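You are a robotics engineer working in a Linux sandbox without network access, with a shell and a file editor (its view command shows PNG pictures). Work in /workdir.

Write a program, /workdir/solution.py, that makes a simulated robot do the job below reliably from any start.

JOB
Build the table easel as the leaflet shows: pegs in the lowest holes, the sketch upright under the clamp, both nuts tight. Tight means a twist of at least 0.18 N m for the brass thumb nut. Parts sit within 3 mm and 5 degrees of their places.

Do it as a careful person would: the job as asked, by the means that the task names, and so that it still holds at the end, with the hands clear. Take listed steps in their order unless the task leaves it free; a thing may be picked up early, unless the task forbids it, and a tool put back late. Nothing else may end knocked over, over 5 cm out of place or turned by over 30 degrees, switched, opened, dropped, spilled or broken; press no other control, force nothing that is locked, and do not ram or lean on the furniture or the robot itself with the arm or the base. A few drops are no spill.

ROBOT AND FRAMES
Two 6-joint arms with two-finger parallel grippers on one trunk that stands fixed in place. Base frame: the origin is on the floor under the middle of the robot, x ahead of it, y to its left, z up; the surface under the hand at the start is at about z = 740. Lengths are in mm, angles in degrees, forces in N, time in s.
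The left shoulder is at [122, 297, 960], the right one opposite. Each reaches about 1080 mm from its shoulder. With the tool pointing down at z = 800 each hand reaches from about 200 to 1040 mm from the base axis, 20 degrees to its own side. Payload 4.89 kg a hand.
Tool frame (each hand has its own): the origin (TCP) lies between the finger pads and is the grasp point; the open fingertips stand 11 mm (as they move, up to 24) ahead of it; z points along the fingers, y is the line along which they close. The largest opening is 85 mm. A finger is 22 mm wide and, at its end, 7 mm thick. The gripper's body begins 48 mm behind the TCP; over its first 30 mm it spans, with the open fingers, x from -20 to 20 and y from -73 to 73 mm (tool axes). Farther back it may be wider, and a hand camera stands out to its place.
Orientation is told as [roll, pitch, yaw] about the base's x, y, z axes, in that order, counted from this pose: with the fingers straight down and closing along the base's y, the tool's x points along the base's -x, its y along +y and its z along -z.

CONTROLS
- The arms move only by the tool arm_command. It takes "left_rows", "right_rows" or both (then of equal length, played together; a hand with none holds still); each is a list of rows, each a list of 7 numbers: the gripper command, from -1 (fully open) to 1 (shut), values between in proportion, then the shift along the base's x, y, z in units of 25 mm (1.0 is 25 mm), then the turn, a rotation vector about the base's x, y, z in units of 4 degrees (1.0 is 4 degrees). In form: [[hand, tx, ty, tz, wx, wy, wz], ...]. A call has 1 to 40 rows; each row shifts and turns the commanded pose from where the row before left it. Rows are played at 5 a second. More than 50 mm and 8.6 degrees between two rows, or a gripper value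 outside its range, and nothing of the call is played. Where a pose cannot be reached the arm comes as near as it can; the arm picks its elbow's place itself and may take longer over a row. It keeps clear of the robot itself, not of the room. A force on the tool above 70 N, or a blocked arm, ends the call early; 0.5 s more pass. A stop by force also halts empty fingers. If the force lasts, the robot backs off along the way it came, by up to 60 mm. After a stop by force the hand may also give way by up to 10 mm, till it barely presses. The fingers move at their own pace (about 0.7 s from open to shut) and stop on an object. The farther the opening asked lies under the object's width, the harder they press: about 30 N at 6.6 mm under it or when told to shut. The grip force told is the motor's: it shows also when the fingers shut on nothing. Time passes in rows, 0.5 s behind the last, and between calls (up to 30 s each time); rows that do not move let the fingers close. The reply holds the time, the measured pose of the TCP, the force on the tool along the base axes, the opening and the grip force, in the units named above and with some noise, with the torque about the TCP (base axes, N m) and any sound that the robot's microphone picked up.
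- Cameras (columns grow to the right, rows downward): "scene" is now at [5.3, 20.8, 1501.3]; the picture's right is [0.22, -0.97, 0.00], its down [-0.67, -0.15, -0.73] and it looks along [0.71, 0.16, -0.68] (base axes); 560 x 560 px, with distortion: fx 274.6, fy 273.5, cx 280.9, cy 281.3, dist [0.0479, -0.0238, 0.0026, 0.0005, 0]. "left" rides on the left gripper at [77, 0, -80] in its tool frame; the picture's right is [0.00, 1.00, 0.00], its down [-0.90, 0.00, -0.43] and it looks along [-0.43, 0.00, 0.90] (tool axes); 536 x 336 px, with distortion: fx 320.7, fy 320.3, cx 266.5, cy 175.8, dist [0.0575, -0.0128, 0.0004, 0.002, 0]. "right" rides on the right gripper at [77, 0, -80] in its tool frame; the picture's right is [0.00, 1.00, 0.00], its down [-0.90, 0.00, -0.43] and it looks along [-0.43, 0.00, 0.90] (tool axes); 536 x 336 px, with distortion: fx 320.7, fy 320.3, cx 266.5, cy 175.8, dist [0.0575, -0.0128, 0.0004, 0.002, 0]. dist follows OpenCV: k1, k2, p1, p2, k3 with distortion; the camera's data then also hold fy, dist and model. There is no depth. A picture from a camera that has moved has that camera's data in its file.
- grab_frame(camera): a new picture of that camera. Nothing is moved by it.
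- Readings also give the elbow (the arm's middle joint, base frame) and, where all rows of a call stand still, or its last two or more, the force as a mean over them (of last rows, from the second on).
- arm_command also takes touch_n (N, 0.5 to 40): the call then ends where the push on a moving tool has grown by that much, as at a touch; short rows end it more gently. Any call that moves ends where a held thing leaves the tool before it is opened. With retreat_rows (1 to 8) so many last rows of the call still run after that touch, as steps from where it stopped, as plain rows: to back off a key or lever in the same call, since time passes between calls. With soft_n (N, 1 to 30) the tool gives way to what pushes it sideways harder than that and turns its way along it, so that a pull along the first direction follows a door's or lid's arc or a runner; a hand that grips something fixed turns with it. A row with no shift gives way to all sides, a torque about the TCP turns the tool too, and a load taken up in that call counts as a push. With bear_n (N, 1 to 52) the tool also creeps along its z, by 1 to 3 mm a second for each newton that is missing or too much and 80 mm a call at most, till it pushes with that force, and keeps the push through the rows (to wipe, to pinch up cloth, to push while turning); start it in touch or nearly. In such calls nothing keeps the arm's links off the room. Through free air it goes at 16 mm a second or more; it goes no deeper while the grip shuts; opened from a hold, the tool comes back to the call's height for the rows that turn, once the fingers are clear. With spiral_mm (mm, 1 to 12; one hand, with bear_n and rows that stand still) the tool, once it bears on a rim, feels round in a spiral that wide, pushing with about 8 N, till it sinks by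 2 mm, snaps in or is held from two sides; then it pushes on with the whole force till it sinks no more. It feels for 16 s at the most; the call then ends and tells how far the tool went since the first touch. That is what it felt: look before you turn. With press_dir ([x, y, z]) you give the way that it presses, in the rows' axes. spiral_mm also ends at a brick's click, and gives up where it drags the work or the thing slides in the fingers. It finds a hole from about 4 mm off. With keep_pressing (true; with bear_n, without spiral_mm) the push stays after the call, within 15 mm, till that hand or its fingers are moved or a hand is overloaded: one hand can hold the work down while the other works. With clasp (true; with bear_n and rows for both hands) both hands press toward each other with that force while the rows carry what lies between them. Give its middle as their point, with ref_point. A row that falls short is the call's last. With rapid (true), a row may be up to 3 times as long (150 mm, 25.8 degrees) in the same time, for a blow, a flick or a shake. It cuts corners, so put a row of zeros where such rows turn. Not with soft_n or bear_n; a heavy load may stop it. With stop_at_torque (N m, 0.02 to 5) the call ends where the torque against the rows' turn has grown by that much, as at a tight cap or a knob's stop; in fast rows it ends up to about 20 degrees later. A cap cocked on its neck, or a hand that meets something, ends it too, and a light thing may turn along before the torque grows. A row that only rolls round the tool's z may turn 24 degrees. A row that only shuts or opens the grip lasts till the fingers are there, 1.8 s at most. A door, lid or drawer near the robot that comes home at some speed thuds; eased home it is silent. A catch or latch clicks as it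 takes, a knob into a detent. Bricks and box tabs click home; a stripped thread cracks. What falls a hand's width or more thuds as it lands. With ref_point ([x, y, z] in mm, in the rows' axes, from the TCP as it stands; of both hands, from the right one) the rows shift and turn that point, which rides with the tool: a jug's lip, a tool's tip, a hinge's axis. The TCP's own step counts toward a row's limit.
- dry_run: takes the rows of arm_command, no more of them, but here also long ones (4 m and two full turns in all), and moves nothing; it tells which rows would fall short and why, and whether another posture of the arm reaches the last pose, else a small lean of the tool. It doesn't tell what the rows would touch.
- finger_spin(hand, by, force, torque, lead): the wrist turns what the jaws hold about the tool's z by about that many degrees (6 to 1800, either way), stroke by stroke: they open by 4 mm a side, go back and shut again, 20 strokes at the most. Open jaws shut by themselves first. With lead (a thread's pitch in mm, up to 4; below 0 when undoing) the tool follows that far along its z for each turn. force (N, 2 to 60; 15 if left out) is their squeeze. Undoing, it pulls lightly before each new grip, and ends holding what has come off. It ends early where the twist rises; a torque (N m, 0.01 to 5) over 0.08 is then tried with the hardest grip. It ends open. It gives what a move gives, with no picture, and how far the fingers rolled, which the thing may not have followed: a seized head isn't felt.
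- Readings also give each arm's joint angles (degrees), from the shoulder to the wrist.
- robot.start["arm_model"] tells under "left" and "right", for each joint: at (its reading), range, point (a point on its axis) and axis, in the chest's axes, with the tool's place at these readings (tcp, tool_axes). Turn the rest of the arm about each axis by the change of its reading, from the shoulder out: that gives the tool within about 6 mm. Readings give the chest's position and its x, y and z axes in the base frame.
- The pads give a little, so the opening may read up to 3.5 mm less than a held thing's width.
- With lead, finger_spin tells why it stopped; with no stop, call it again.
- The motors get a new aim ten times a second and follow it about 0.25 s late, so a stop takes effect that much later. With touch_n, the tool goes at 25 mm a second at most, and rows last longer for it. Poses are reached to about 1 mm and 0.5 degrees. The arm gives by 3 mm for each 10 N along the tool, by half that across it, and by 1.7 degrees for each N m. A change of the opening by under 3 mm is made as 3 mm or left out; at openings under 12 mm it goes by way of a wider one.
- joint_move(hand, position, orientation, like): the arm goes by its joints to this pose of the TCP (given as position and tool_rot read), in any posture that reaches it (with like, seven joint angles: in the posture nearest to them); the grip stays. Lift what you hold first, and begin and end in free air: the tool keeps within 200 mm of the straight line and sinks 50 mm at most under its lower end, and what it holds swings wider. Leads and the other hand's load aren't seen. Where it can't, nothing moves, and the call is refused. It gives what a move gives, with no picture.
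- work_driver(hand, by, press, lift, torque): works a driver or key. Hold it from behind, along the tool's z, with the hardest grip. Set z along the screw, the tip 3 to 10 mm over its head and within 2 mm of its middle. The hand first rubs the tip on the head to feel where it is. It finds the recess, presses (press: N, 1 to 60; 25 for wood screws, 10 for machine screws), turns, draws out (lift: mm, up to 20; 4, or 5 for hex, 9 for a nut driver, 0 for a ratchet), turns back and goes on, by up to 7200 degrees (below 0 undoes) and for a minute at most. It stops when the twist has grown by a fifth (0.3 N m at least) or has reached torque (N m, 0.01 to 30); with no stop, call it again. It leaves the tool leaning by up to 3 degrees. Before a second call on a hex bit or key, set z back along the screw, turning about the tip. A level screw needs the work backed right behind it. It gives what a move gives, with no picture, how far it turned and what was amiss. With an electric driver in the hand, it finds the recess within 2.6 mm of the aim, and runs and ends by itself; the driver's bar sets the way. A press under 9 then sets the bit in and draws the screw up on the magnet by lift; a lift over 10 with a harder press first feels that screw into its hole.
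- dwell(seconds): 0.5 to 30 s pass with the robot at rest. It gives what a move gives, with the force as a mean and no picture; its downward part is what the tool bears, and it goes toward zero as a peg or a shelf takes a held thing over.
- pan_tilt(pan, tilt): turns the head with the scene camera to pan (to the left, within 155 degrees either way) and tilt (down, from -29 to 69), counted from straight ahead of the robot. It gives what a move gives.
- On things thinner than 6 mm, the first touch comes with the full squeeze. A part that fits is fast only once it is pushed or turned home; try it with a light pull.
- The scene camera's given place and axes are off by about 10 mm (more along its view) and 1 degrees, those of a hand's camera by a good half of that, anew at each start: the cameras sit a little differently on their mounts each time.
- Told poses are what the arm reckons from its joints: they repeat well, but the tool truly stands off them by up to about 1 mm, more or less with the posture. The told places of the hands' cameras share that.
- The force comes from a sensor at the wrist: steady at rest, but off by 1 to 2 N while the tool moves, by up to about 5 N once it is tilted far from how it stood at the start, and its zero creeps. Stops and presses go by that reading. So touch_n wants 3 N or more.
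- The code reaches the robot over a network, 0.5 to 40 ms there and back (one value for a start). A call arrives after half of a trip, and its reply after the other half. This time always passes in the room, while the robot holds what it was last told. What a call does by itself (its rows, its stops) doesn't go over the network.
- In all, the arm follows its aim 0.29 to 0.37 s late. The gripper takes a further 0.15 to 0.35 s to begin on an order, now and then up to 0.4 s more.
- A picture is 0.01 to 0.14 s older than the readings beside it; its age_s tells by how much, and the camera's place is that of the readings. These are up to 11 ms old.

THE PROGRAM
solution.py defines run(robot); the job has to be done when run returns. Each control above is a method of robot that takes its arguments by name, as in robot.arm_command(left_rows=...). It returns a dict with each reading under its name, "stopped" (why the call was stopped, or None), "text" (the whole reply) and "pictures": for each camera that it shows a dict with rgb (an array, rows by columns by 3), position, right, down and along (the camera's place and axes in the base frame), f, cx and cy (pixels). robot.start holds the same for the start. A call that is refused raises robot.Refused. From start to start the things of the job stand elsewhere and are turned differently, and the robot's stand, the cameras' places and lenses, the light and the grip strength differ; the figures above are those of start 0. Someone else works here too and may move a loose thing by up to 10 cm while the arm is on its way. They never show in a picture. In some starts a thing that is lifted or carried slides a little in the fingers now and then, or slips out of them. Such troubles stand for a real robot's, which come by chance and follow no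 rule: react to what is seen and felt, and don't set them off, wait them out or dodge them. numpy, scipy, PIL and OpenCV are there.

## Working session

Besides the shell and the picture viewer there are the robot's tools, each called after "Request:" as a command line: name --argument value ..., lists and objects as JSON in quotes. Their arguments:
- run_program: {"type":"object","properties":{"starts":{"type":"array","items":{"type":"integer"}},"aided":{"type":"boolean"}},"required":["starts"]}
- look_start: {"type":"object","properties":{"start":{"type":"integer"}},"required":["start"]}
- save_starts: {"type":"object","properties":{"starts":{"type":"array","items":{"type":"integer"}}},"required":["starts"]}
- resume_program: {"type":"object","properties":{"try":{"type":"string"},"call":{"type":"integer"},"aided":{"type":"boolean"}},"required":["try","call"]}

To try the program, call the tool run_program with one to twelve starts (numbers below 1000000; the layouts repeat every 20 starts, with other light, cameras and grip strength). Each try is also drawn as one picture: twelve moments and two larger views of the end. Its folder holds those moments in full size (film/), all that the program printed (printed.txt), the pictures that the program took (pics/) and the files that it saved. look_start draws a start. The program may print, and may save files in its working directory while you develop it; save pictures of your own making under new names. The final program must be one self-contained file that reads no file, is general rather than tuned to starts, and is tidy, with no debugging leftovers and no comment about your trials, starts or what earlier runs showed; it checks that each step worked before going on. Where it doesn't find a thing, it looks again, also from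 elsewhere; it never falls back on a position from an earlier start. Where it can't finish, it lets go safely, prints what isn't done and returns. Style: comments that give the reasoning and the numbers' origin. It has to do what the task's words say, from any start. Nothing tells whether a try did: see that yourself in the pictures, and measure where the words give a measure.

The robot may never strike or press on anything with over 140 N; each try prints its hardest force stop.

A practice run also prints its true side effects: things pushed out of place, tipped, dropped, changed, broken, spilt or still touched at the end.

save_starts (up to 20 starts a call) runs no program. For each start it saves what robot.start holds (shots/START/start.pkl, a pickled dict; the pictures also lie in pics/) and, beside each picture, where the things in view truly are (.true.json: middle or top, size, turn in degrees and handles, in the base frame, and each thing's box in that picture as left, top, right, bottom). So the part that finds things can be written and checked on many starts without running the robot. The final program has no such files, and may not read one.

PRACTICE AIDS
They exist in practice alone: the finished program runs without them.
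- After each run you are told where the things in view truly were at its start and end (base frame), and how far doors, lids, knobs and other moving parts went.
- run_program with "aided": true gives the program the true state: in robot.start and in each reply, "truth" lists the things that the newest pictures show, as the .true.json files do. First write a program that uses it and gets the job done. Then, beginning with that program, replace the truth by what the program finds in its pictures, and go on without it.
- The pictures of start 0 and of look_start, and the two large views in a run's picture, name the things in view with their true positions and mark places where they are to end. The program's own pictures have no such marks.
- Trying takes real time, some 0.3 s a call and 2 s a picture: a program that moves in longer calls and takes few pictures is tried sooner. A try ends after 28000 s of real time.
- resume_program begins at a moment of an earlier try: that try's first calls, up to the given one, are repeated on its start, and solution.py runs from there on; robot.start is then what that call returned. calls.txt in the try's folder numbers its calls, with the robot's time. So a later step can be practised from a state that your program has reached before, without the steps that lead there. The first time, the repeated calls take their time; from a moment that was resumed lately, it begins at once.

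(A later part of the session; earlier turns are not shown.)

View /workdir/m0.png

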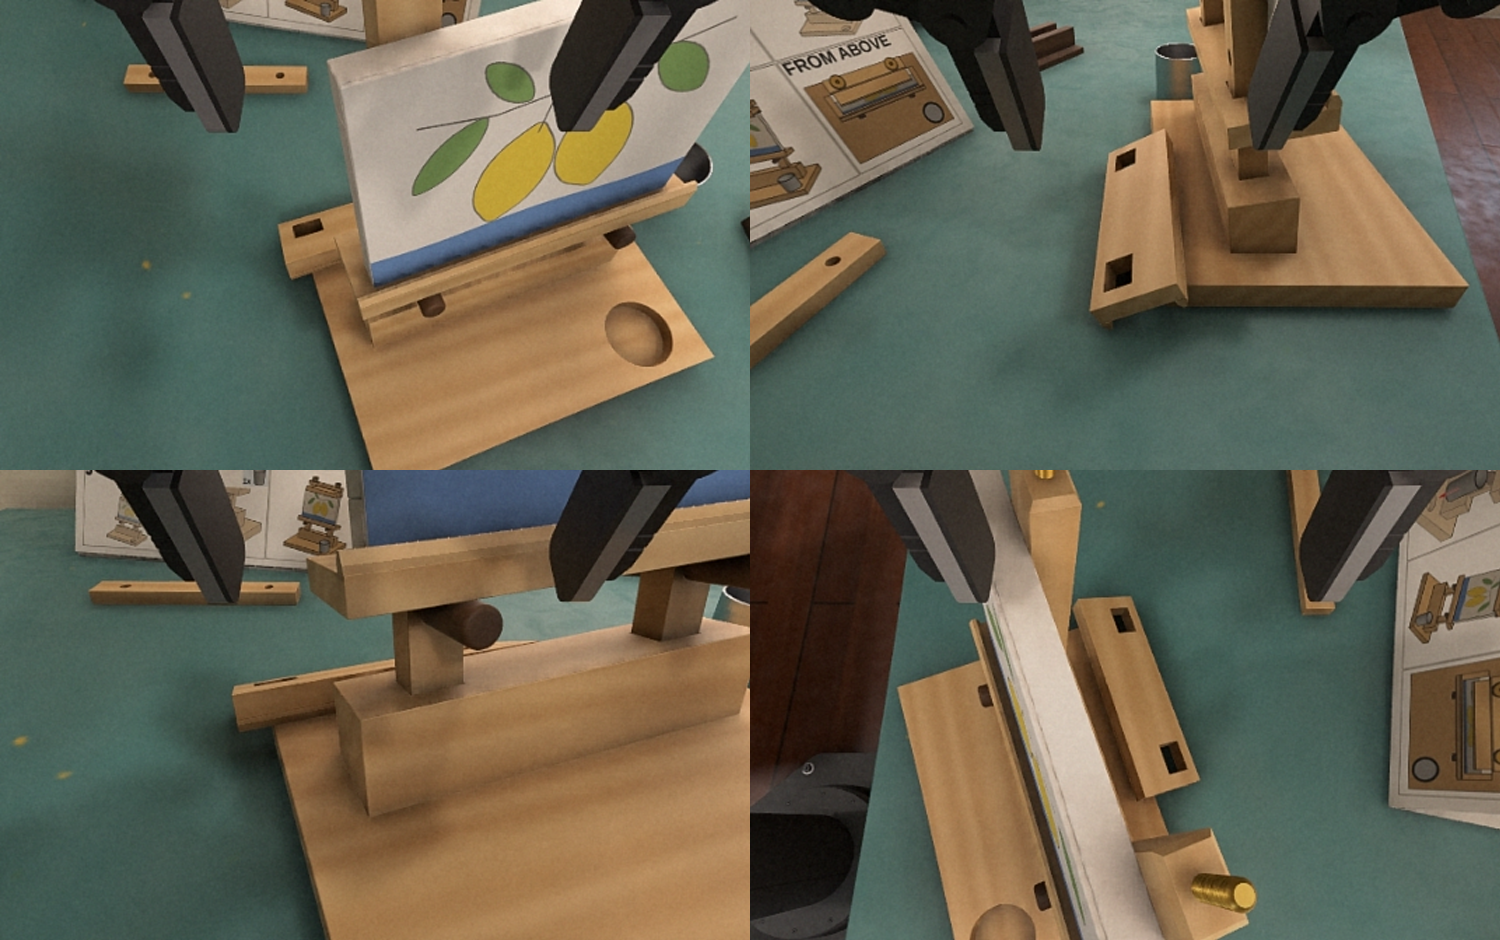

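```bash
cd /workdir/dev; cat t_mc3.py; cat > t_176.py <<'EOF'
from t_st import *
W=state('073_start176',109); k=W.loose('clamp')[0]
print(untwist(inv(W.base.pose)@k.pose))
for arm in W.arms:
    obs=W.obstacles(arm,[k],[W.other(arm).rest]); tab=Obstacles([],[],W.table)
    for g in grips('clamp'):
        poses=[moved(k.pose@g.entry,(0,0,dz)) for dz in (0,25,HOVER)]
        if poses[0][2,2]>-0.4: continue
        r=[W.room_along(arm,poses[:1],obs,g.width,close=True),W.room_along(arm,poses,obs,g.width+9,close=True),W.room_along(arm,poses[:1],tab,g.width+9,close=True)]
        if r[0]>-5: print(arm.side,round(g.cost,1),g.width,g.entry[:3,3].round(),g.entry[:3,2].round(2),np.round(r,1))
EOF
python3 t_176.py | head -50
```

```text
import sys
A=sys.argv[1:]; exec(open('t_mc.py').read().replace("__name__=='__main__'","0"))
for seed in map(int,A[1:]):
    kind=A[0]; W,th,k,near,gp=setup(kind,seed,False); print(seed,th.middle(),th.pose[2,:3])
    sd=Sim.set_down
    def set_down(s,arm,spot,doubt=False): print('  set down',arm.side,spot[:3,3],'up',spot[2,:3],'tool',arm.hold.grip.tool[:3,2]); return sd(s,arm,spot)
    Sim.set_down=set_down
    rt=Sim.route
    def route(s,arm,goal,start=None):
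        r=rt(s,arm,goal,start)
        if r is None:
            ob=s.obstacles(arm); load=None if arm.load is None else apply(arm.load.held,arm.load.hull())
            print('  no route',arm.side,arm.aim[:3,3],goal[:3,3],goal[:3,2],[s.room_along(arm,[T],ob,load=load) for T in (arm.aim,goal)],[arm.posture(T) and arm.posture(T)[0].round() for T in (arm.aim,goal)])
        return r
    Sim.route=route
    try: W.build(*STEPS[STATE[kind]-3])
    except Trouble as e: print(e)
    Sim.set_down=sd; Sim.route=rt
[-52.28  98.97  11.67 -27.03   0.3   -1.46]
left 0.0 50 [ 0. -9. 17.] [ 0.  0. -1.] [-2.8 -4.6 -4.6]
left 4.0 50 [ 0. -6. 22.] [ 0.   -0.14 -0.99] [ 0.9 -3.6 -3.6]
left 2.2 50 [-6. -9. 20.] [ 0.31  0.   -0.95] [ 0.4 -1.7 -1.7]
left 6.2 50 [-6. -6. 25.] [ 0.31 -0.13 -0.94] [4.9 0.1 0.1]
left 6.2 50 [ -6. -12.  25.] [ 0.31  0.13 -0.94] [ 1.6 -2.9 34.2]
left 2.2 50 [ 6. -9. 20.] [-0.31  0.   -0.95] [ 0.5 -1.7 -1.7]
left 6.2 50 [ 6. -6. 25.] [-0.31 -0.13 -0.94] [4.9 0.1 0.1]
left 6.2 50 [  6. -12.  25.] [-0.31  0.13 -0.94] [ 0.1 -2.1 34.2]
left 4.4 50 [-12.  -9.  20.] [ 0.57  0.   -0.82] [ 2.1 -0.9 -0.9]
left 8.4 50 [-12.  -7.  25.] [ 0.57 -0.11 -0.81] [7.2 1.7 1.7]
left 8.4 50 [-12. -11.  25.] [ 0.57  0.11 -0.81] [ 1.4 -0.8 29.8]
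left 4.4 50 [12. -9. 20.] [-0.57  0.   -0.82] [ 2.1 -0.8 -0.8]
left 8.4 50 [12. -7. 25.] [-0.57 -0.11 -0.81] [7.3 1.7 1.7]
left 0.0 50 [ 0. -9. 17.] [ 0.  0. -1.] [-2.8 -4.6 -4.6]
left 4.0 50 [ 0. -6. 22.] [-0.   -0.14 -0.99] [ 0.9 -3.6 -3.6]
left 2.2 50 [ 6. -9. 20.] [-0.31  0.   -0.95] [ 0.5 -1.7 -1.7]
left 6.2 50 [  6. -12.  25.] [-0.31  0.13 -0.94] [ 0.1 -2.1 34.2]
left 6.2 50 [ 6. -6. 25.] [-0.31 -0.13 -0.94] [4.9 0.1 0.1]
left 2.2 50 [-6. -9. 20.] [ 0.31 -0.   -0.95] [ 0.4 -1.7 -1.7]
left 6.2 50 [ -6. -12.  25.] [ 0.31  0.13 -0.94] [ 1.6 -2.9 34.2]
left 6.2 50 [-6. -6. 25.] [ 0.31 -0.13 -0.94] [4.9 0.1 0.1]
left 4.4 50 [12. -9. 20.] [-0.57  0.   -0.82] [ 2.1 -0.8 -0.8]
left 8.4 50 [12. -7. 25.] [-0.57 -0.11 -0.81] [7.3 1.7 1.7]
left 4.4 50 [-12.  -9.  20.] [ 0.57 -0.   -0.82] [ 2.1 -0.9 -0.9]
left 8.4 50 [-12. -11.  25.] [ 0.57  0.11 -0.81] [ 1.4 -0.8 29.8]
left 8.4 50 [-12.  -7.  25.] [ 0.57 -0.11 -0.81] [7.2 1.7 1.7]
left 10 50 [-83.  -9.  19.] [ 0.71  0.   -0.71] [ 2.1 -1.6 -1.6]
left 10 50 [-83.  -9.  19.] [ 0.71 -0.   -0.71] [ 2.1 -1.6 -1.6]
right 8.4 50 [12. -7. 25.] [-0.57 -0.11 -0.81] [7.3 1.7 1.7]
right 8.4 50 [12. -7. 25.] [-0.57 -0.11 -0.81] [7.3 1.7 1.7]
right 10 50 [83. -9. 19.] [-0.71  0.   -0.71] [ 2.7 -1.7 -1. ]
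right 10 50 [83. -9. 19.] [-0.71  0.   -0.71] [ 2.7 -1.7 -1. ]
```

```bash
cd /workdir/dev; cat t_mc.py; cat t_mc2.py; nproc; sed -n '/^LOOKS/,/^}/p' p7_sight.py; sed -n '/^def locate/,/^class Plan/p' p7_sight.py
```

```text
# t_mc.py KIND N [touch] : can a fallen part be brought home? (kinematics only)
import sys
ARGS=sys.argv[1:]; sys.argv=sys.argv[:1]
exec(open('t_plan.py').read())
import glob
STATE=dict(upright=4,peg=6,ledge=7,clamp=9,rail=10,washer=12,nut=14,cup=15)
runs=sorted(glob.glob('/workdir/runs/044_start*')+glob.glob('/workdir/runs/042_start*'))
def setup(kind,seed,touch):
    global W
    rng=np.random.default_rng(seed)
    while 1:
        f=f'{rng.choice(runs)}/state_{STATE[kind]:02d}.pkl'
        if os.path.exists(f): break
    r=FakeRobot(0); r.rows=0; r.w=0; W=Sim(r); W.note=''; DEV['W']=W; restore(W,pickle.load(open(f,'rb')))
    for a in W.arms: a.pose=a.aim=a.rest
    th=W.loose(kind)[0]; rests=LOOKS[kind][2]; k=int(rng.integers(len(rests))); k=len(rests)-1 if kind in('peg','cup') else k%{'rail':2}.get(kind,4)
    under=figure(kind,rests[k])[0]; others=[t for t in W.things if t is not th]
    ob=Obstacles([s for t in others for s in t.solids()],[],0); hull=th.hull()
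    def gapat(P):
        pts=apply(P,hull); return ob.gaps(np.c_[pts,np.zeros(len(pts))]).min()-(1.5 if kind in('nut','cup') else .5)
    while 1:
        c=W.base.pose[:2,3]*.5+th.middle()[:2]*.5; xy=c+rng.normal(0,130,2); yaw=rng.uniform(0,360)
        P=shift(*xy,W.table)@rz(yaw)@under
        if inset(W.top,Thing(kind,P).outline()[:,:2]).min()<5 or gapat(P)<=0: continue
        if touch:
            d=rz(yaw)[:3,1]*rng.choice([-1,1]) if kind in ROUND and abs(rests[k][2,2])<.5 else rz(rng.uniform(0,360))[:3,0]
            for i in range(150):
                if gapat(moved(P,d))<=0: break
                P=moved(P,d)
            else: continue
        break
    th.pose=P; near=min(others,key=lambda t:Obstacles(t.solids(),[],0).gaps(np.c_[apply(P,hull),np.zeros(len(hull))]).min())
    return W,th,k,near.kind,gapat(P)
if __name__=='__main__':
  for kind in ARGS[0].split(','):
    bad=0; N=int(ARGS[1]); t0=time.time()
    for seed in range(N):
        W,th,k,near,gp=setup(kind,seed,'touch' in ARGS); at=th.middle(); rel=apply(inv(W.base.pose),at); nh=len(W.holds(th,th.pose))
        try: W.build(*STEPS[STATE[kind]-3])
        except Trouble as e: bad+=1; print(' ',kind,seed,'rest',k,at[:2].round(),'rel',rel[:2].round(),near,'%.0f'%gp,'holds',nh,W.note[:60],str(e)[:22],flush=True)
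    print(kind,'failed',bad,'of',N,'%.0fs'%(time.time()-t0),flush=True)
import sys
A=sys.argv[1:]; exec(open('t_mc.py').read().replace("__name__=='__main__'","0"))
for seed in map(int,A[1:]):
    W,th,k,near,gp=setup(A[0],seed,False); print(seed,th.middle(),th.pose[:3,2],'low',th.outline()[:,2].min()-W.table)
    for a in W.arms:
        ob=W.obstacles(a,[th],[W.other(a).rest]); rs=[]
        for gp in grips(A[0]):
            T=th.pose@gp.entry
            if T[2,2]<-.4:
                p=a.posture(T); b=p and a.balls(T,gp.width,p[1]); 
                rs.append((round(W.room_along(a,[moved(T,(0,0,dz)) for dz in (0,25,55)],ob,gp.width+9,close=True),1),T[:3,2].round(2),T[:3,0].round(2),p and b[np.argmin(ob.gaps(b)*np.where(b[:,3]<9,4,1))].round(1)))
        for r in sorted(rs,key=lambda r:-r[0])[:4]: print('  ',a.side,*r)
2
LOOKS = {
    "base": (WOOD, [0], [shift()]),
    "leaflet": (GREY, [0], [shift()]),
    "canvas": (GREY, [8, 0], [shift(), rx(90), rx(-90)]),
    "block": (DARK, [0], [shift()]),
    "ledge": (WOOD, [0], [shift(), rx(173), rx(90), rx(-90), ry(90), ry(-90)]),
    "clamp": (WOOD, [0], [shift(), FLIP, rx(90), rx(-90), ry(90), ry(-90)]),
    "upright": (WOOD, [0], [ry(90) @ rz(90), ry(90)]),
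    "rail": (WOOD, [0], [shift(), rx(90), ry(90)]),
    "cup": (GREY, [0], [shift(), FLIP, ry(86.3)]),
    "nut": (BRASS, [20, 0], [shift(), FLIP, ry(90)]),
    "washer": (BRASS, [28, 20, 0], [shift()]),
    "peg": (DARK, [0, 20], [shift(), ry(90)]),
}
def locate(views, kind, places, screens):
    """How a fallen thing lies over one of the places on the table: the share of its edges met,
    and its pose. It may lean on something, but needs 0.08 more of its edges to be believed so."""
    def trial(place, rest, leaning):
        under = figure(kind, rest)[0]
        sigma = (10, 10, 6, 12, 12, 12) if leaning else (10, 10, 0.7, 1e-3, 1e-3, 12)
        move, edges = fit(views, [Thing(kind, place @ under)], place, sigma, screens, (14, 8, 4, 2.5))
        pose = move @ place @ under
        middle = Thing(kind, pose).middle()
        buried = hidden(middle[None], middle + Z, screens)[0]
        sketch = sketch_seen(views, pose) if kind == "canvas" else 0
        return edges - 0.08 * leaning - buried + 0.2 * sketch, pose, move @ place, rest

    _, heights, rests = LOOKS[kind]
    found = [trial(place @ shift(0, 0, lift) @ rz(yaw), rest, False)
             for place, lift, rest in itertools.product(places, {0, 20, *heights}, rests)
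             for yaw in range(0, 360, 180 if kind not in ROUND else 360 if abs(rest[2, 2]) > 0.9 else 30)]
    found.sort(key=lambda row: -row[0])
    tilts = [shift()] + [turn(sign * np.array(v)) for sign in (-1, 1) for v in ((16, 0, 0), (0, 6, 0), (0, 14, 0))]
    found += [trial(level, tilt @ rest, True) for _, _, level, rest in found[:4] for tilt in tilts]
    return max(found, key=lambda row: row[0])[:2]


class Plan:
```

```bash
cd /workdir/dev; cat t_plan.py | head -50; cat > t_mc4.py <<'EOF'
# t_mc4.py KINDS N : boards that come to rest on or against the base's plate or the block
import sys
A=sys.argv[1:]; exec(open('t_mc.py').read().replace("__name__=='__main__'","0"))
from scipy.optimize import minimize
def setup2(kind,seed):
    W,th,k,_,_=setup(kind,seed,False); rng=np.random.default_rng(seed+1000)
    others=[t for t in W.things if t is not th]; blk=W.loose('block')[0]
    tops=[(W.base.pose,120,80,19.8),(blk.pose,100,50,20)]
    pts=np.vstack([apply(p,np.array([c for c in itertools.product(*[np.linspace(-h,h,2+int(h/1.5)) for h in half])])) for p,half in th.shape.solids]); com=pts.mean(0)
    ob=Obstacles([s for t in others for s in t.solids()],[],0)
    rests=LOOKS[kind][2][:4 if kind!='rail' else 2]
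    while 1:
        k=int(rng.integers(len(rests))); T,hx,hy,_=tops[int(rng.random()<.2)]
        xy=apply(T,(rng.uniform(-hx-40,hx+40),rng.uniform(-hy-30,hy+30),0))[:2]
        R=rz(heading(T[:3,0])+(rng.normal(0,15)+180*rng.integers(2) if rng.random()<.6 else rng.uniform(0,360)))@rests[k]
        def pose(x):
            P=shift(*xy,0)@turn([*x,0])@R@shift(*-com); q=apply(P,pts); g=np.zeros(len(q))
            for B,a,b,h in tops:
                l=apply(inv(B),q); g=np.maximum(g,np.clip(np.minimum(a-abs(l[:,0]),b-abs(l[:,1]))*50,0,h))
            return moved(P,(0,0,(W.table+g-q[:,2]).max()))
        x=minimize(lambda x:apply(pose(x),com)[2],[0,0],method='Nelder-Mead',options=dict(initial_simplex=[[0,0],[4,0],[0,4]],xatol=.2,fatol=.02)).x
        P=pose(x); q=apply(moved(P,(0,0,2)),pts)
        if ob.gaps(np.c_[q,np.zeros(len(q))]).min()<=0 or np.hypot(*x)>40 or inset(W.top,q[:,:2][::50]).min()<5: continue
        if apply(P,com)[2]<W.table+figure(kind,rests[k])[0][2,3]+apply(rests[k],com)[2]+2: continue
        th.pose=P; return W,th,k,np.hypot(*x)
if __name__=='__main__':
  for kind in A[0].split(','):
    bad=0; N=int(A[1]); t0=time.time()
    for seed in range(N):
        W,th,k,tilt=setup2(kind,seed); at=th.middle(); rel=apply(inv(W.base.pose),at); nh=len(W.holds(th,th.pose)); ax=(inv(W.base.pose)@th.pose)[:3,2 if kind=='upright' else 0]
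        try: W.build(*STEPS[STATE[kind]-3])
        except Trouble as e: bad+=1; print(' ',kind,seed,'rest',k,'tilt %.0f'%tilt,'rel',rel.round(),'yaw',round(heading(ax))%180,'holds',nh,W.note[:50],str(e)[:14],flush=True)
    print(kind,'failed',bad,'of',N,'%.0fs'%(time.time()-t0),flush=True)
EOF
export OMP_NUM_THREADS=1 OPENBLAS_NUM_THREADS=1; (timeout 550 python3 t_mc4.py clamp,upright 30 > /tmp/a.txt 2>&1 &  timeout 550 python3 t_mc4.py rail,ledge 30 > /tmp/b.txt 2>&1; wait); cat /tmp/a.txt /tmp/b.txt
```

```text
# kinematic rehearsal of the whole job on the surveyed layouts
from offline import *
import time,traceback
g=load('x_dev.py'); globals().update(g); DEV['shots']=False; g['extra']=lambda a:''
def play(self,poses,**o):
    if o.get('touch_n')==3: return
    if poses: self.aim=self.pose=poses[-1]
    self.width=self.hold.grip.width if self.load else self.opening
    self.robot.rows+=len(poses)
Arm.play=play; Arm.look=lambda s:None
def jaws(self,o):
    self.opening=o; self.width=max(o,self.robot.w); self.squeeze=30
Arm.jaws=jaws
class Sim(Job):
    def sight(s,arm,thing): pass
    def guard_allows(s,*a): return True
    def in_hand(s,arm,v): return 1
    def take(s,thing,hold):
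        hold.arm.robot.w=hold.grip.width; s.note+=' %s:%s%.0f'%(thing.kind[:3],hold.arm.side[0].upper(),hold.merit); Job.take(s,thing,hold)
    def set_down(s,arm,spot,doubt=False):
        t=arm.load; s.note+='>(%d,%d)'%tuple(spot[:2,3]); return Job.set_down(s,arm,spot)
    def seat(s,arm):
        turned=arm.hold.place; t=arm.load; f=FITTINGS[t.kind]; goal=s.base.pose@turned
        s.travel(arm,s.station(goal,inv(t.held),f,f.looks[0]))
        if t.kind=='peg': h=s.other(arm); s.brace(h,goal,inv(t.held)); h.line(h.way_out)
        arm.line(goal@shift(0,0,f.stop)@inv(t.held)); s.let_go(arm,arm.aim@shift(0,0,-50)); t.place=EASEL@inv(FEET)@turned if t.kind=='upright' else turned; t.pose=s.base.pose@t.place; s.park(s.other(arm))
V='-v' in sys.argv
g['log']=print if V else lambda *a:setattr(W,'note',W.note+' ~') if a[0]=='  route' else None
for s in [int(a) for a in sys.argv[1:] if a!='-v']:
    t0=time.time(); r=FakeRobot(s); r.rows=0; W=Sim(r); W.note=''; lay=pickle.load(open(f'lay{s}.pkl','rb')); W.top=lay['top']
    W.things=[Thing(k,T) for k,T in lay['things'] if k not in('nut','washer')]; W.base=W.things[0]; W.base.place=shift(); W.base.pose=moved(W.base.pose,(0,0,740-W.base.pose[2,3])); W.table=740.
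    B=[t for t in W.things if t.kind=='block'][0]
    if B.pose[1,0]>0: B.pose=B.pose@rz(180)
    B.pose=moved(B.pose,(0,0,W.table-B.pose[2,3]))
    W.things+=[Thing(k,B.pose@T) for k in('nut','washer') for T in SEATS[k]]
    for t in W.things:
        low=t.outline()[:,2].min()-W.table
        if abs(low)<5.5: t.pose=moved(t.pose,(0,0,-low))
    try:
        W.place_base(); W.note+=' base(%d,%d,%d)'%(*W.base.pose[:2,3],heading(W.base.pose[:3,0])+90)
        W.prepare(); W.note+=' |'
        for k,p in STEPS: W.build(k,p)
    except Trouble as e: W.note+='  !!!! '+str(e)
    print(s,W.note,'rows',r.rows,'%.0fs'%(time.time()-t0),flush=True)
  clamp 9 rest 1 tilt 11 rel [140. -44.  23.] yaw 2 holds 0  no hand can br
  clamp 23 rest 1 tilt 34 rel [132.  54.  21.] yaw 96 holds 0  no hand can br
clamp failed 2 of 30 46s
  upright 3 rest 0 tilt 0 rel [-57. -21.  28.] yaw 2 holds 0  no hand can br
  upright 13 rest 0 tilt 0 rel [86. 68. 28.] yaw 160 holds 0  no hand can br
  upright 19 rest 0 tilt 0 rel [-3. 71. 28.] yaw 8 holds 0  no hand can br
  upright 22 rest 1 tilt 0 rel [-104.   52.   31.] yaw 53 holds 0  no hand can br
upright failed 4 of 30 28s
  rail 10 rest 1 tilt 11 rel [170. -64.  29.] yaw 171 holds 0  no hand can br
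  rail 19 rest 0 tilt 0 rel [-11.  72.  26.] yaw 8 holds 0  no hand can br
rail failed 2 of 30 39s
  ledge 1 rest 1 tilt 14 rel [ -3. -62.  28.] yaw 176 holds 0  no hand can br
  ledge 3 rest 1 tilt 39 rel [ 51. 103.  19.] yaw 171 holds 0  no hand can br
  ledge 9 rest 1 tilt 16 rel [140. -43.  26.] yaw 1 holds 0  no hand can br
  ledge 23 rest 1 tilt 39 rel [132.  54.  19.] yaw 96 holds 0  no hand can br
ledge failed 4 of 30 40s
```

```bash
cd /workdir/dev; cat > e52.py <<'EOF'
from ed import *
f='p8_hands.py'
sub(f,'''    table = {
        "base": plain(''','''    def last_resorts(length, *rests):
        """For a board that has fallen against something: all along it, in each of its rests, and
        4 mm less deep, as one finger would meet the table if the board leans."""
        return [(shift(x, y, z) @ rx(-roll) @ rz(way) @ shift(0, 0, lift), width, lean, 0, 14 + lift)
                for y, z, roll, width in rests for way in (0, 180) for lift in (0, 4)
                for x, lean in ((0, 0), (14 - length / 2, 0), (length / 2 - 14, 0))]

    table = {
        "base": plain(''')
EOF
echo
```

```text
(no output)
```

```bash
cd /workdir/dev; cat > e52.py <<'EOF'
from ed import *
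f='p8_hands.py'
sub(f,'''ENOUGH, AMPLE = 4.0, 14.0       # clearances: the least that is taken, and the most that counts
''','''ENOUGH, AMPLE = 4.0, 14.0       # clearances: the least that is taken, and the most that counts
LAST_RESORT = 20.0  # grips of this cost are less firm, and are only offered after a mishap
''')
between(f,'    def by_end(length','    table = {','''    def last_resorts(floor, length, width):
        """For a board that has fallen against something: by its middle or an end, and also 4 mm
        less deep, as one finger would meet the table if the board leans."""
        spots = [(0, lean) for lean in (0, -25, 25)]
        spots += itertools.product((14 - length / 2, length / 2 - 14), (0, -25, 25, -45, 45))
        return [(floor @ way @ shift(x, 0, lift), width, lean, 0, LAST_RESORT + lift + abs(x) / 25)
                for way in all_round(180) for x, lean in spots for lift in (0, 4)]

    def by_end(length, y, z, roll, width):
        """At 45 degrees on the end of a board that lies rolled so, to stand it on the other."""
        floor = shift(0, y, z) @ rx(-roll)
        return [(floor @ shift(side * (length / 2 - 14)) @ rz(90 - 90 * side * np.sign(lean)), width, lean, 0, 10)
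                for side in (-1, 1) for lean in (-45, 45)] + last_resorts(floor, length, width)

''')
sub(f,'''        + plain(along_post(120, 8), 22, 10) + plain(rz(90) @ along_post(120, 11), 16, 10),
''','''        + [grip for floor, width in ((along_post(120, 8), 22), (rz(90) @ along_post(120, 11), 16))
           for grip in plain(floor, width, 10) + last_resorts(floor, 225, width)],
''')
sub(f,'''        + by_end(200, -9, 13, 180, 50) + by_end(200, -6, 6, 90, 12) + by_end(200, -12, 8.7, -90, 17.4),
''','''        + by_end(200, -9, 13, 180, 50) + by_end(200, -6, 6, 90, 12) + by_end(200, -12, 8.7, -90, 17.4)
        + last_resorts(shift(0, -9, 1.5), 200, 50),
''')
sub(f,'''        self.tried = []         # the tool's''','''        self.doubted = set()    # kinds that a hand has had trouble with: they may lie any way
        self.tried = []         # the tool's''')
sub(f,'''        for arm in self.arms:
            obstacles = self.obstacles(arm, [thing, *but], [self.other(arm).rest])
            choice = [Hold(-g.cost, arm, g) for g in grips(thing.kind)] if among is None else among
''','''        offered = [g for g in grips(thing.kind) if g.cost < LAST_RESORT or thing.kind in self.doubted]
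        for arm in self.arms:
            obstacles = self.obstacles(arm, [thing, *but], [self.other(arm).rest])
            choice = [Hold(-g.cost, arm, g) for g in offered] if among is None else among
''')
sub('p9_job.py','''        self.doubted = set()    # kinds that a hand has had trouble with: they may lie any way
''','')
sub('t_mc.py',"    th.pose=P; near=","    W.doubted={kind}; th.pose=P; near=")
EOF
python3 e52.py; python3 t_176.py | awk '$0~/^(left|right) 2[0-9]/' | head; export OMP_NUM_THREADS=1 OPENBLAS_NUM_THREADS=1; (timeout 550 python3 t_mc4.py clamp,upright 30 > /tmp/a.txt 2>&1 &  timeout 550 python3 t_mc4.py rail,ledge 30 > /tmp/b.txt 2>&1; wait); cat /tmp/a.txt /tmp/b.txt
```

```text
left 20.0 50 [ 0. -9. 17.] [ 0.  0. -1.] [-2.8 -4.6 -4.6]
left 24.0 50 [ 0. -9. 21.] [ 0.  0. -1.] [11.4  7.8  9.6]
left 20.0 50 [-9. -9. 20.] [ 0.42  0.   -0.91] [ 1.3 -1.1 -1.1]
left 24.0 50 [-9. -9. 24.] [ 0.42  0.   -0.91] [11.8  7.7 13.1]
left 20.0 50 [ 9. -9. 20.] [-0.42  0.   -0.91] [ 1.4 -1.1 -1.1]
left 24.0 50 [ 9. -9. 24.] [-0.42  0.   -0.91] [ 9.8  6.4 13.2]
left 22.7 50 [-68.  -9.  17.] [ 0.  0. -1.] [-3.1 -4.9 -4.9]
left 26.7 50 [-68.  -9.  21.] [ 0.  0. -1.] [11.2  9.3  9.3]
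left 22.7 50 [-77.  -9.  20.] [ 0.42  0.   -0.91] [ 1.  -1.4 -1.4]
left 26.7 50 [-77.  -9.  24.] [ 0.42  0.   -0.91] [15.3 12.9 12.9]
clamp failed 0 of 30 82s
upright failed 0 of 30 40s
  rail 19 rest 0 tilt 0 rel [-11.  72.  26.] yaw 8 holds 0  no hand can br
rail failed 1 of 30 55s
  ledge 3 rest 1 tilt 39 rel [ 51. 103.  19.] yaw 171 holds 0  no hand can br
ledge failed 1 of 30 72s
```

```bash
cd /workdir/dev; ls; cat build.py; wc -l p*_*.py; ls ../runs | tail -20
```

```text
bak_054
bak_e48
build.py
e40.py
e41.py
e42.py
e43.py
e44.py
e45.py
e46.py
e47.py
e48.py
e49.py
e50.py
e51.py
e52.py
ed.py
endcheck.py
final_048.py
final_054.py
fixL.pkl
geo.py
lay0.pkl
lay1.pkl
lay10.pkl
lay11.pkl
lay12.pkl
lay13.pkl
lay14.pkl
lay15.pkl
lay16.pkl
lay17.pkl
lay18.pkl
lay19.pkl
lay2.pkl
lay3.pkl
lay4.pkl
lay5.pkl
lay6.pkl
lay7.pkl
lay8.pkl
lay9.pkl
layouts.py
lg.sh
lib0.py
lp.py
m1.py
m2.py
m3.py
m4.py
m5.py
meas.py
mont.py
offline.py
p1_geometry.py
p2_shapes.py
p3_parts.py
p4_fit.py
p5_arm.py
p6_room.py
p7_sight.py
p8_hands.py
p9_job.py
probe_canvas.py
probe_hold.py
probe_release.py
probe_release2.py
probe_release3.py
probe_spin.py
probe_twist.py
sm.sh
t_133.py
t_133b.py
t_145.py
t_152.py
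t_166.py
t_176.py
t_67.py
t_70.py
t_70b.py
t_71.py
t_72.py
t_72b.py
t_72c.py
t_75.py
t_89.py
t_89b.py
t_89c.py
t_90.py
t_bad.py
t_body.py
t_body2.py
t_br.py
t_brass.py
t_cal.py
t_cal2.py
t_cal3.py
t_can.py
t_cmp.py
t_col.py
t_cup.py
t_cup2.py
t_cup3.py
t_cv.py
t_cv2.py
t_dbg.py
t_find.py
t_hand.py
t_hunt.py
t_ik.py
t_inhand.py
t_inhand2.py
t_lab.py
t_lab2.py
t_lies.py
t_list.py
t_loc.py
t_looks.py
t_mc.py
t_mc2.py
t_mc3.py
t_mc4.py
t_nudge.py
t_pads.py
t_pads2.py
t_pads3.py
t_peg.py
t_plan.py
t_plan65.py
t_q.py
t_reach.py
t_slack.py
t_st.py
t_stud.py
t_stud2.py
t_survey.py
t_turn.py
t_up69.py
vw.py
x1.py
x2.py
x3.py
x4.py
x5.py
x_common.py
x_dev.py
y1.py
y2.py
z_absent.py
z_body.py
z_catch.py
z_cup.py
z_drop.py
z_force.py
z_jolt.py
z_skim.py
z_state.py
z_state2.py
z_torque.py
z_turn.py
# build.py [final] [strict] [stop=N] [resume=TRY:STEP] [extra files]
import sys,glob,pickle,base64
src=''.join(open(p).read() for p in sorted(glob.glob('/workdir/dev/p[0-9]*_*.py')))
args=sys.argv[1:]; kv=dict(a.split('=') for a in args if '=' in a)
if 'final' in args: src=''.join(l for l in src.splitlines(True) if not l.rstrip().endswith('#DEV'))
else:
    res=None
    if 'resume' in kv:
        t,k=kv['resume'].split(':'); raw=open(f'/workdir/runs/{t}/state_{int(k):02d}.pkl','rb').read(); res=base64.b64encode(raw).decode()
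        tm=pickle.loads(raw)['time']; calls=[l.split() for l in open(f'/workdir/runs/{t}/calls.txt')]
        print('resume at call',[c for c in calls if abs(float(c[1])-tm)<.16],tm)
    src+='\n\n'+open('/workdir/dev/x_dev.py').read()+f'\nSTRICT={"strict" in args}\nSTOP={kv.get("stop",99)}\nRESUME={res!r}\n'
    for e in args:
        if e.endswith('.py'): src+='\n\n'+open('/workdir/dev/'+e).read()
open('/workdir/solution.py','w').write(src)
print(len(src.splitlines()),'lines')
    97 p1_geometry.py
    99 p2_shapes.py
   165 p3_parts.py
   151 p4_fit.py
   221 p5_arm.py
   220 p6_room.py
   256 p7_sight.py
   331 p8_hands.py
   875 p9_job.py
     7 probe_canvas.py
    20 probe_hold.py
    14 probe_release.py
    12 probe_release2.py
    14 probe_release3.py
    10 probe_spin.py
    14 probe_twist.py
  2506 total
065_start218
066_start218
067_start218
068_start218
069_start163
070_start218
071_start216
072_start216
073_start169
073_start170
073_start171
073_start172
073_start173
073_start174
073_start175
073_start176
073_start177
073_start178
073_start179
073_start180
```

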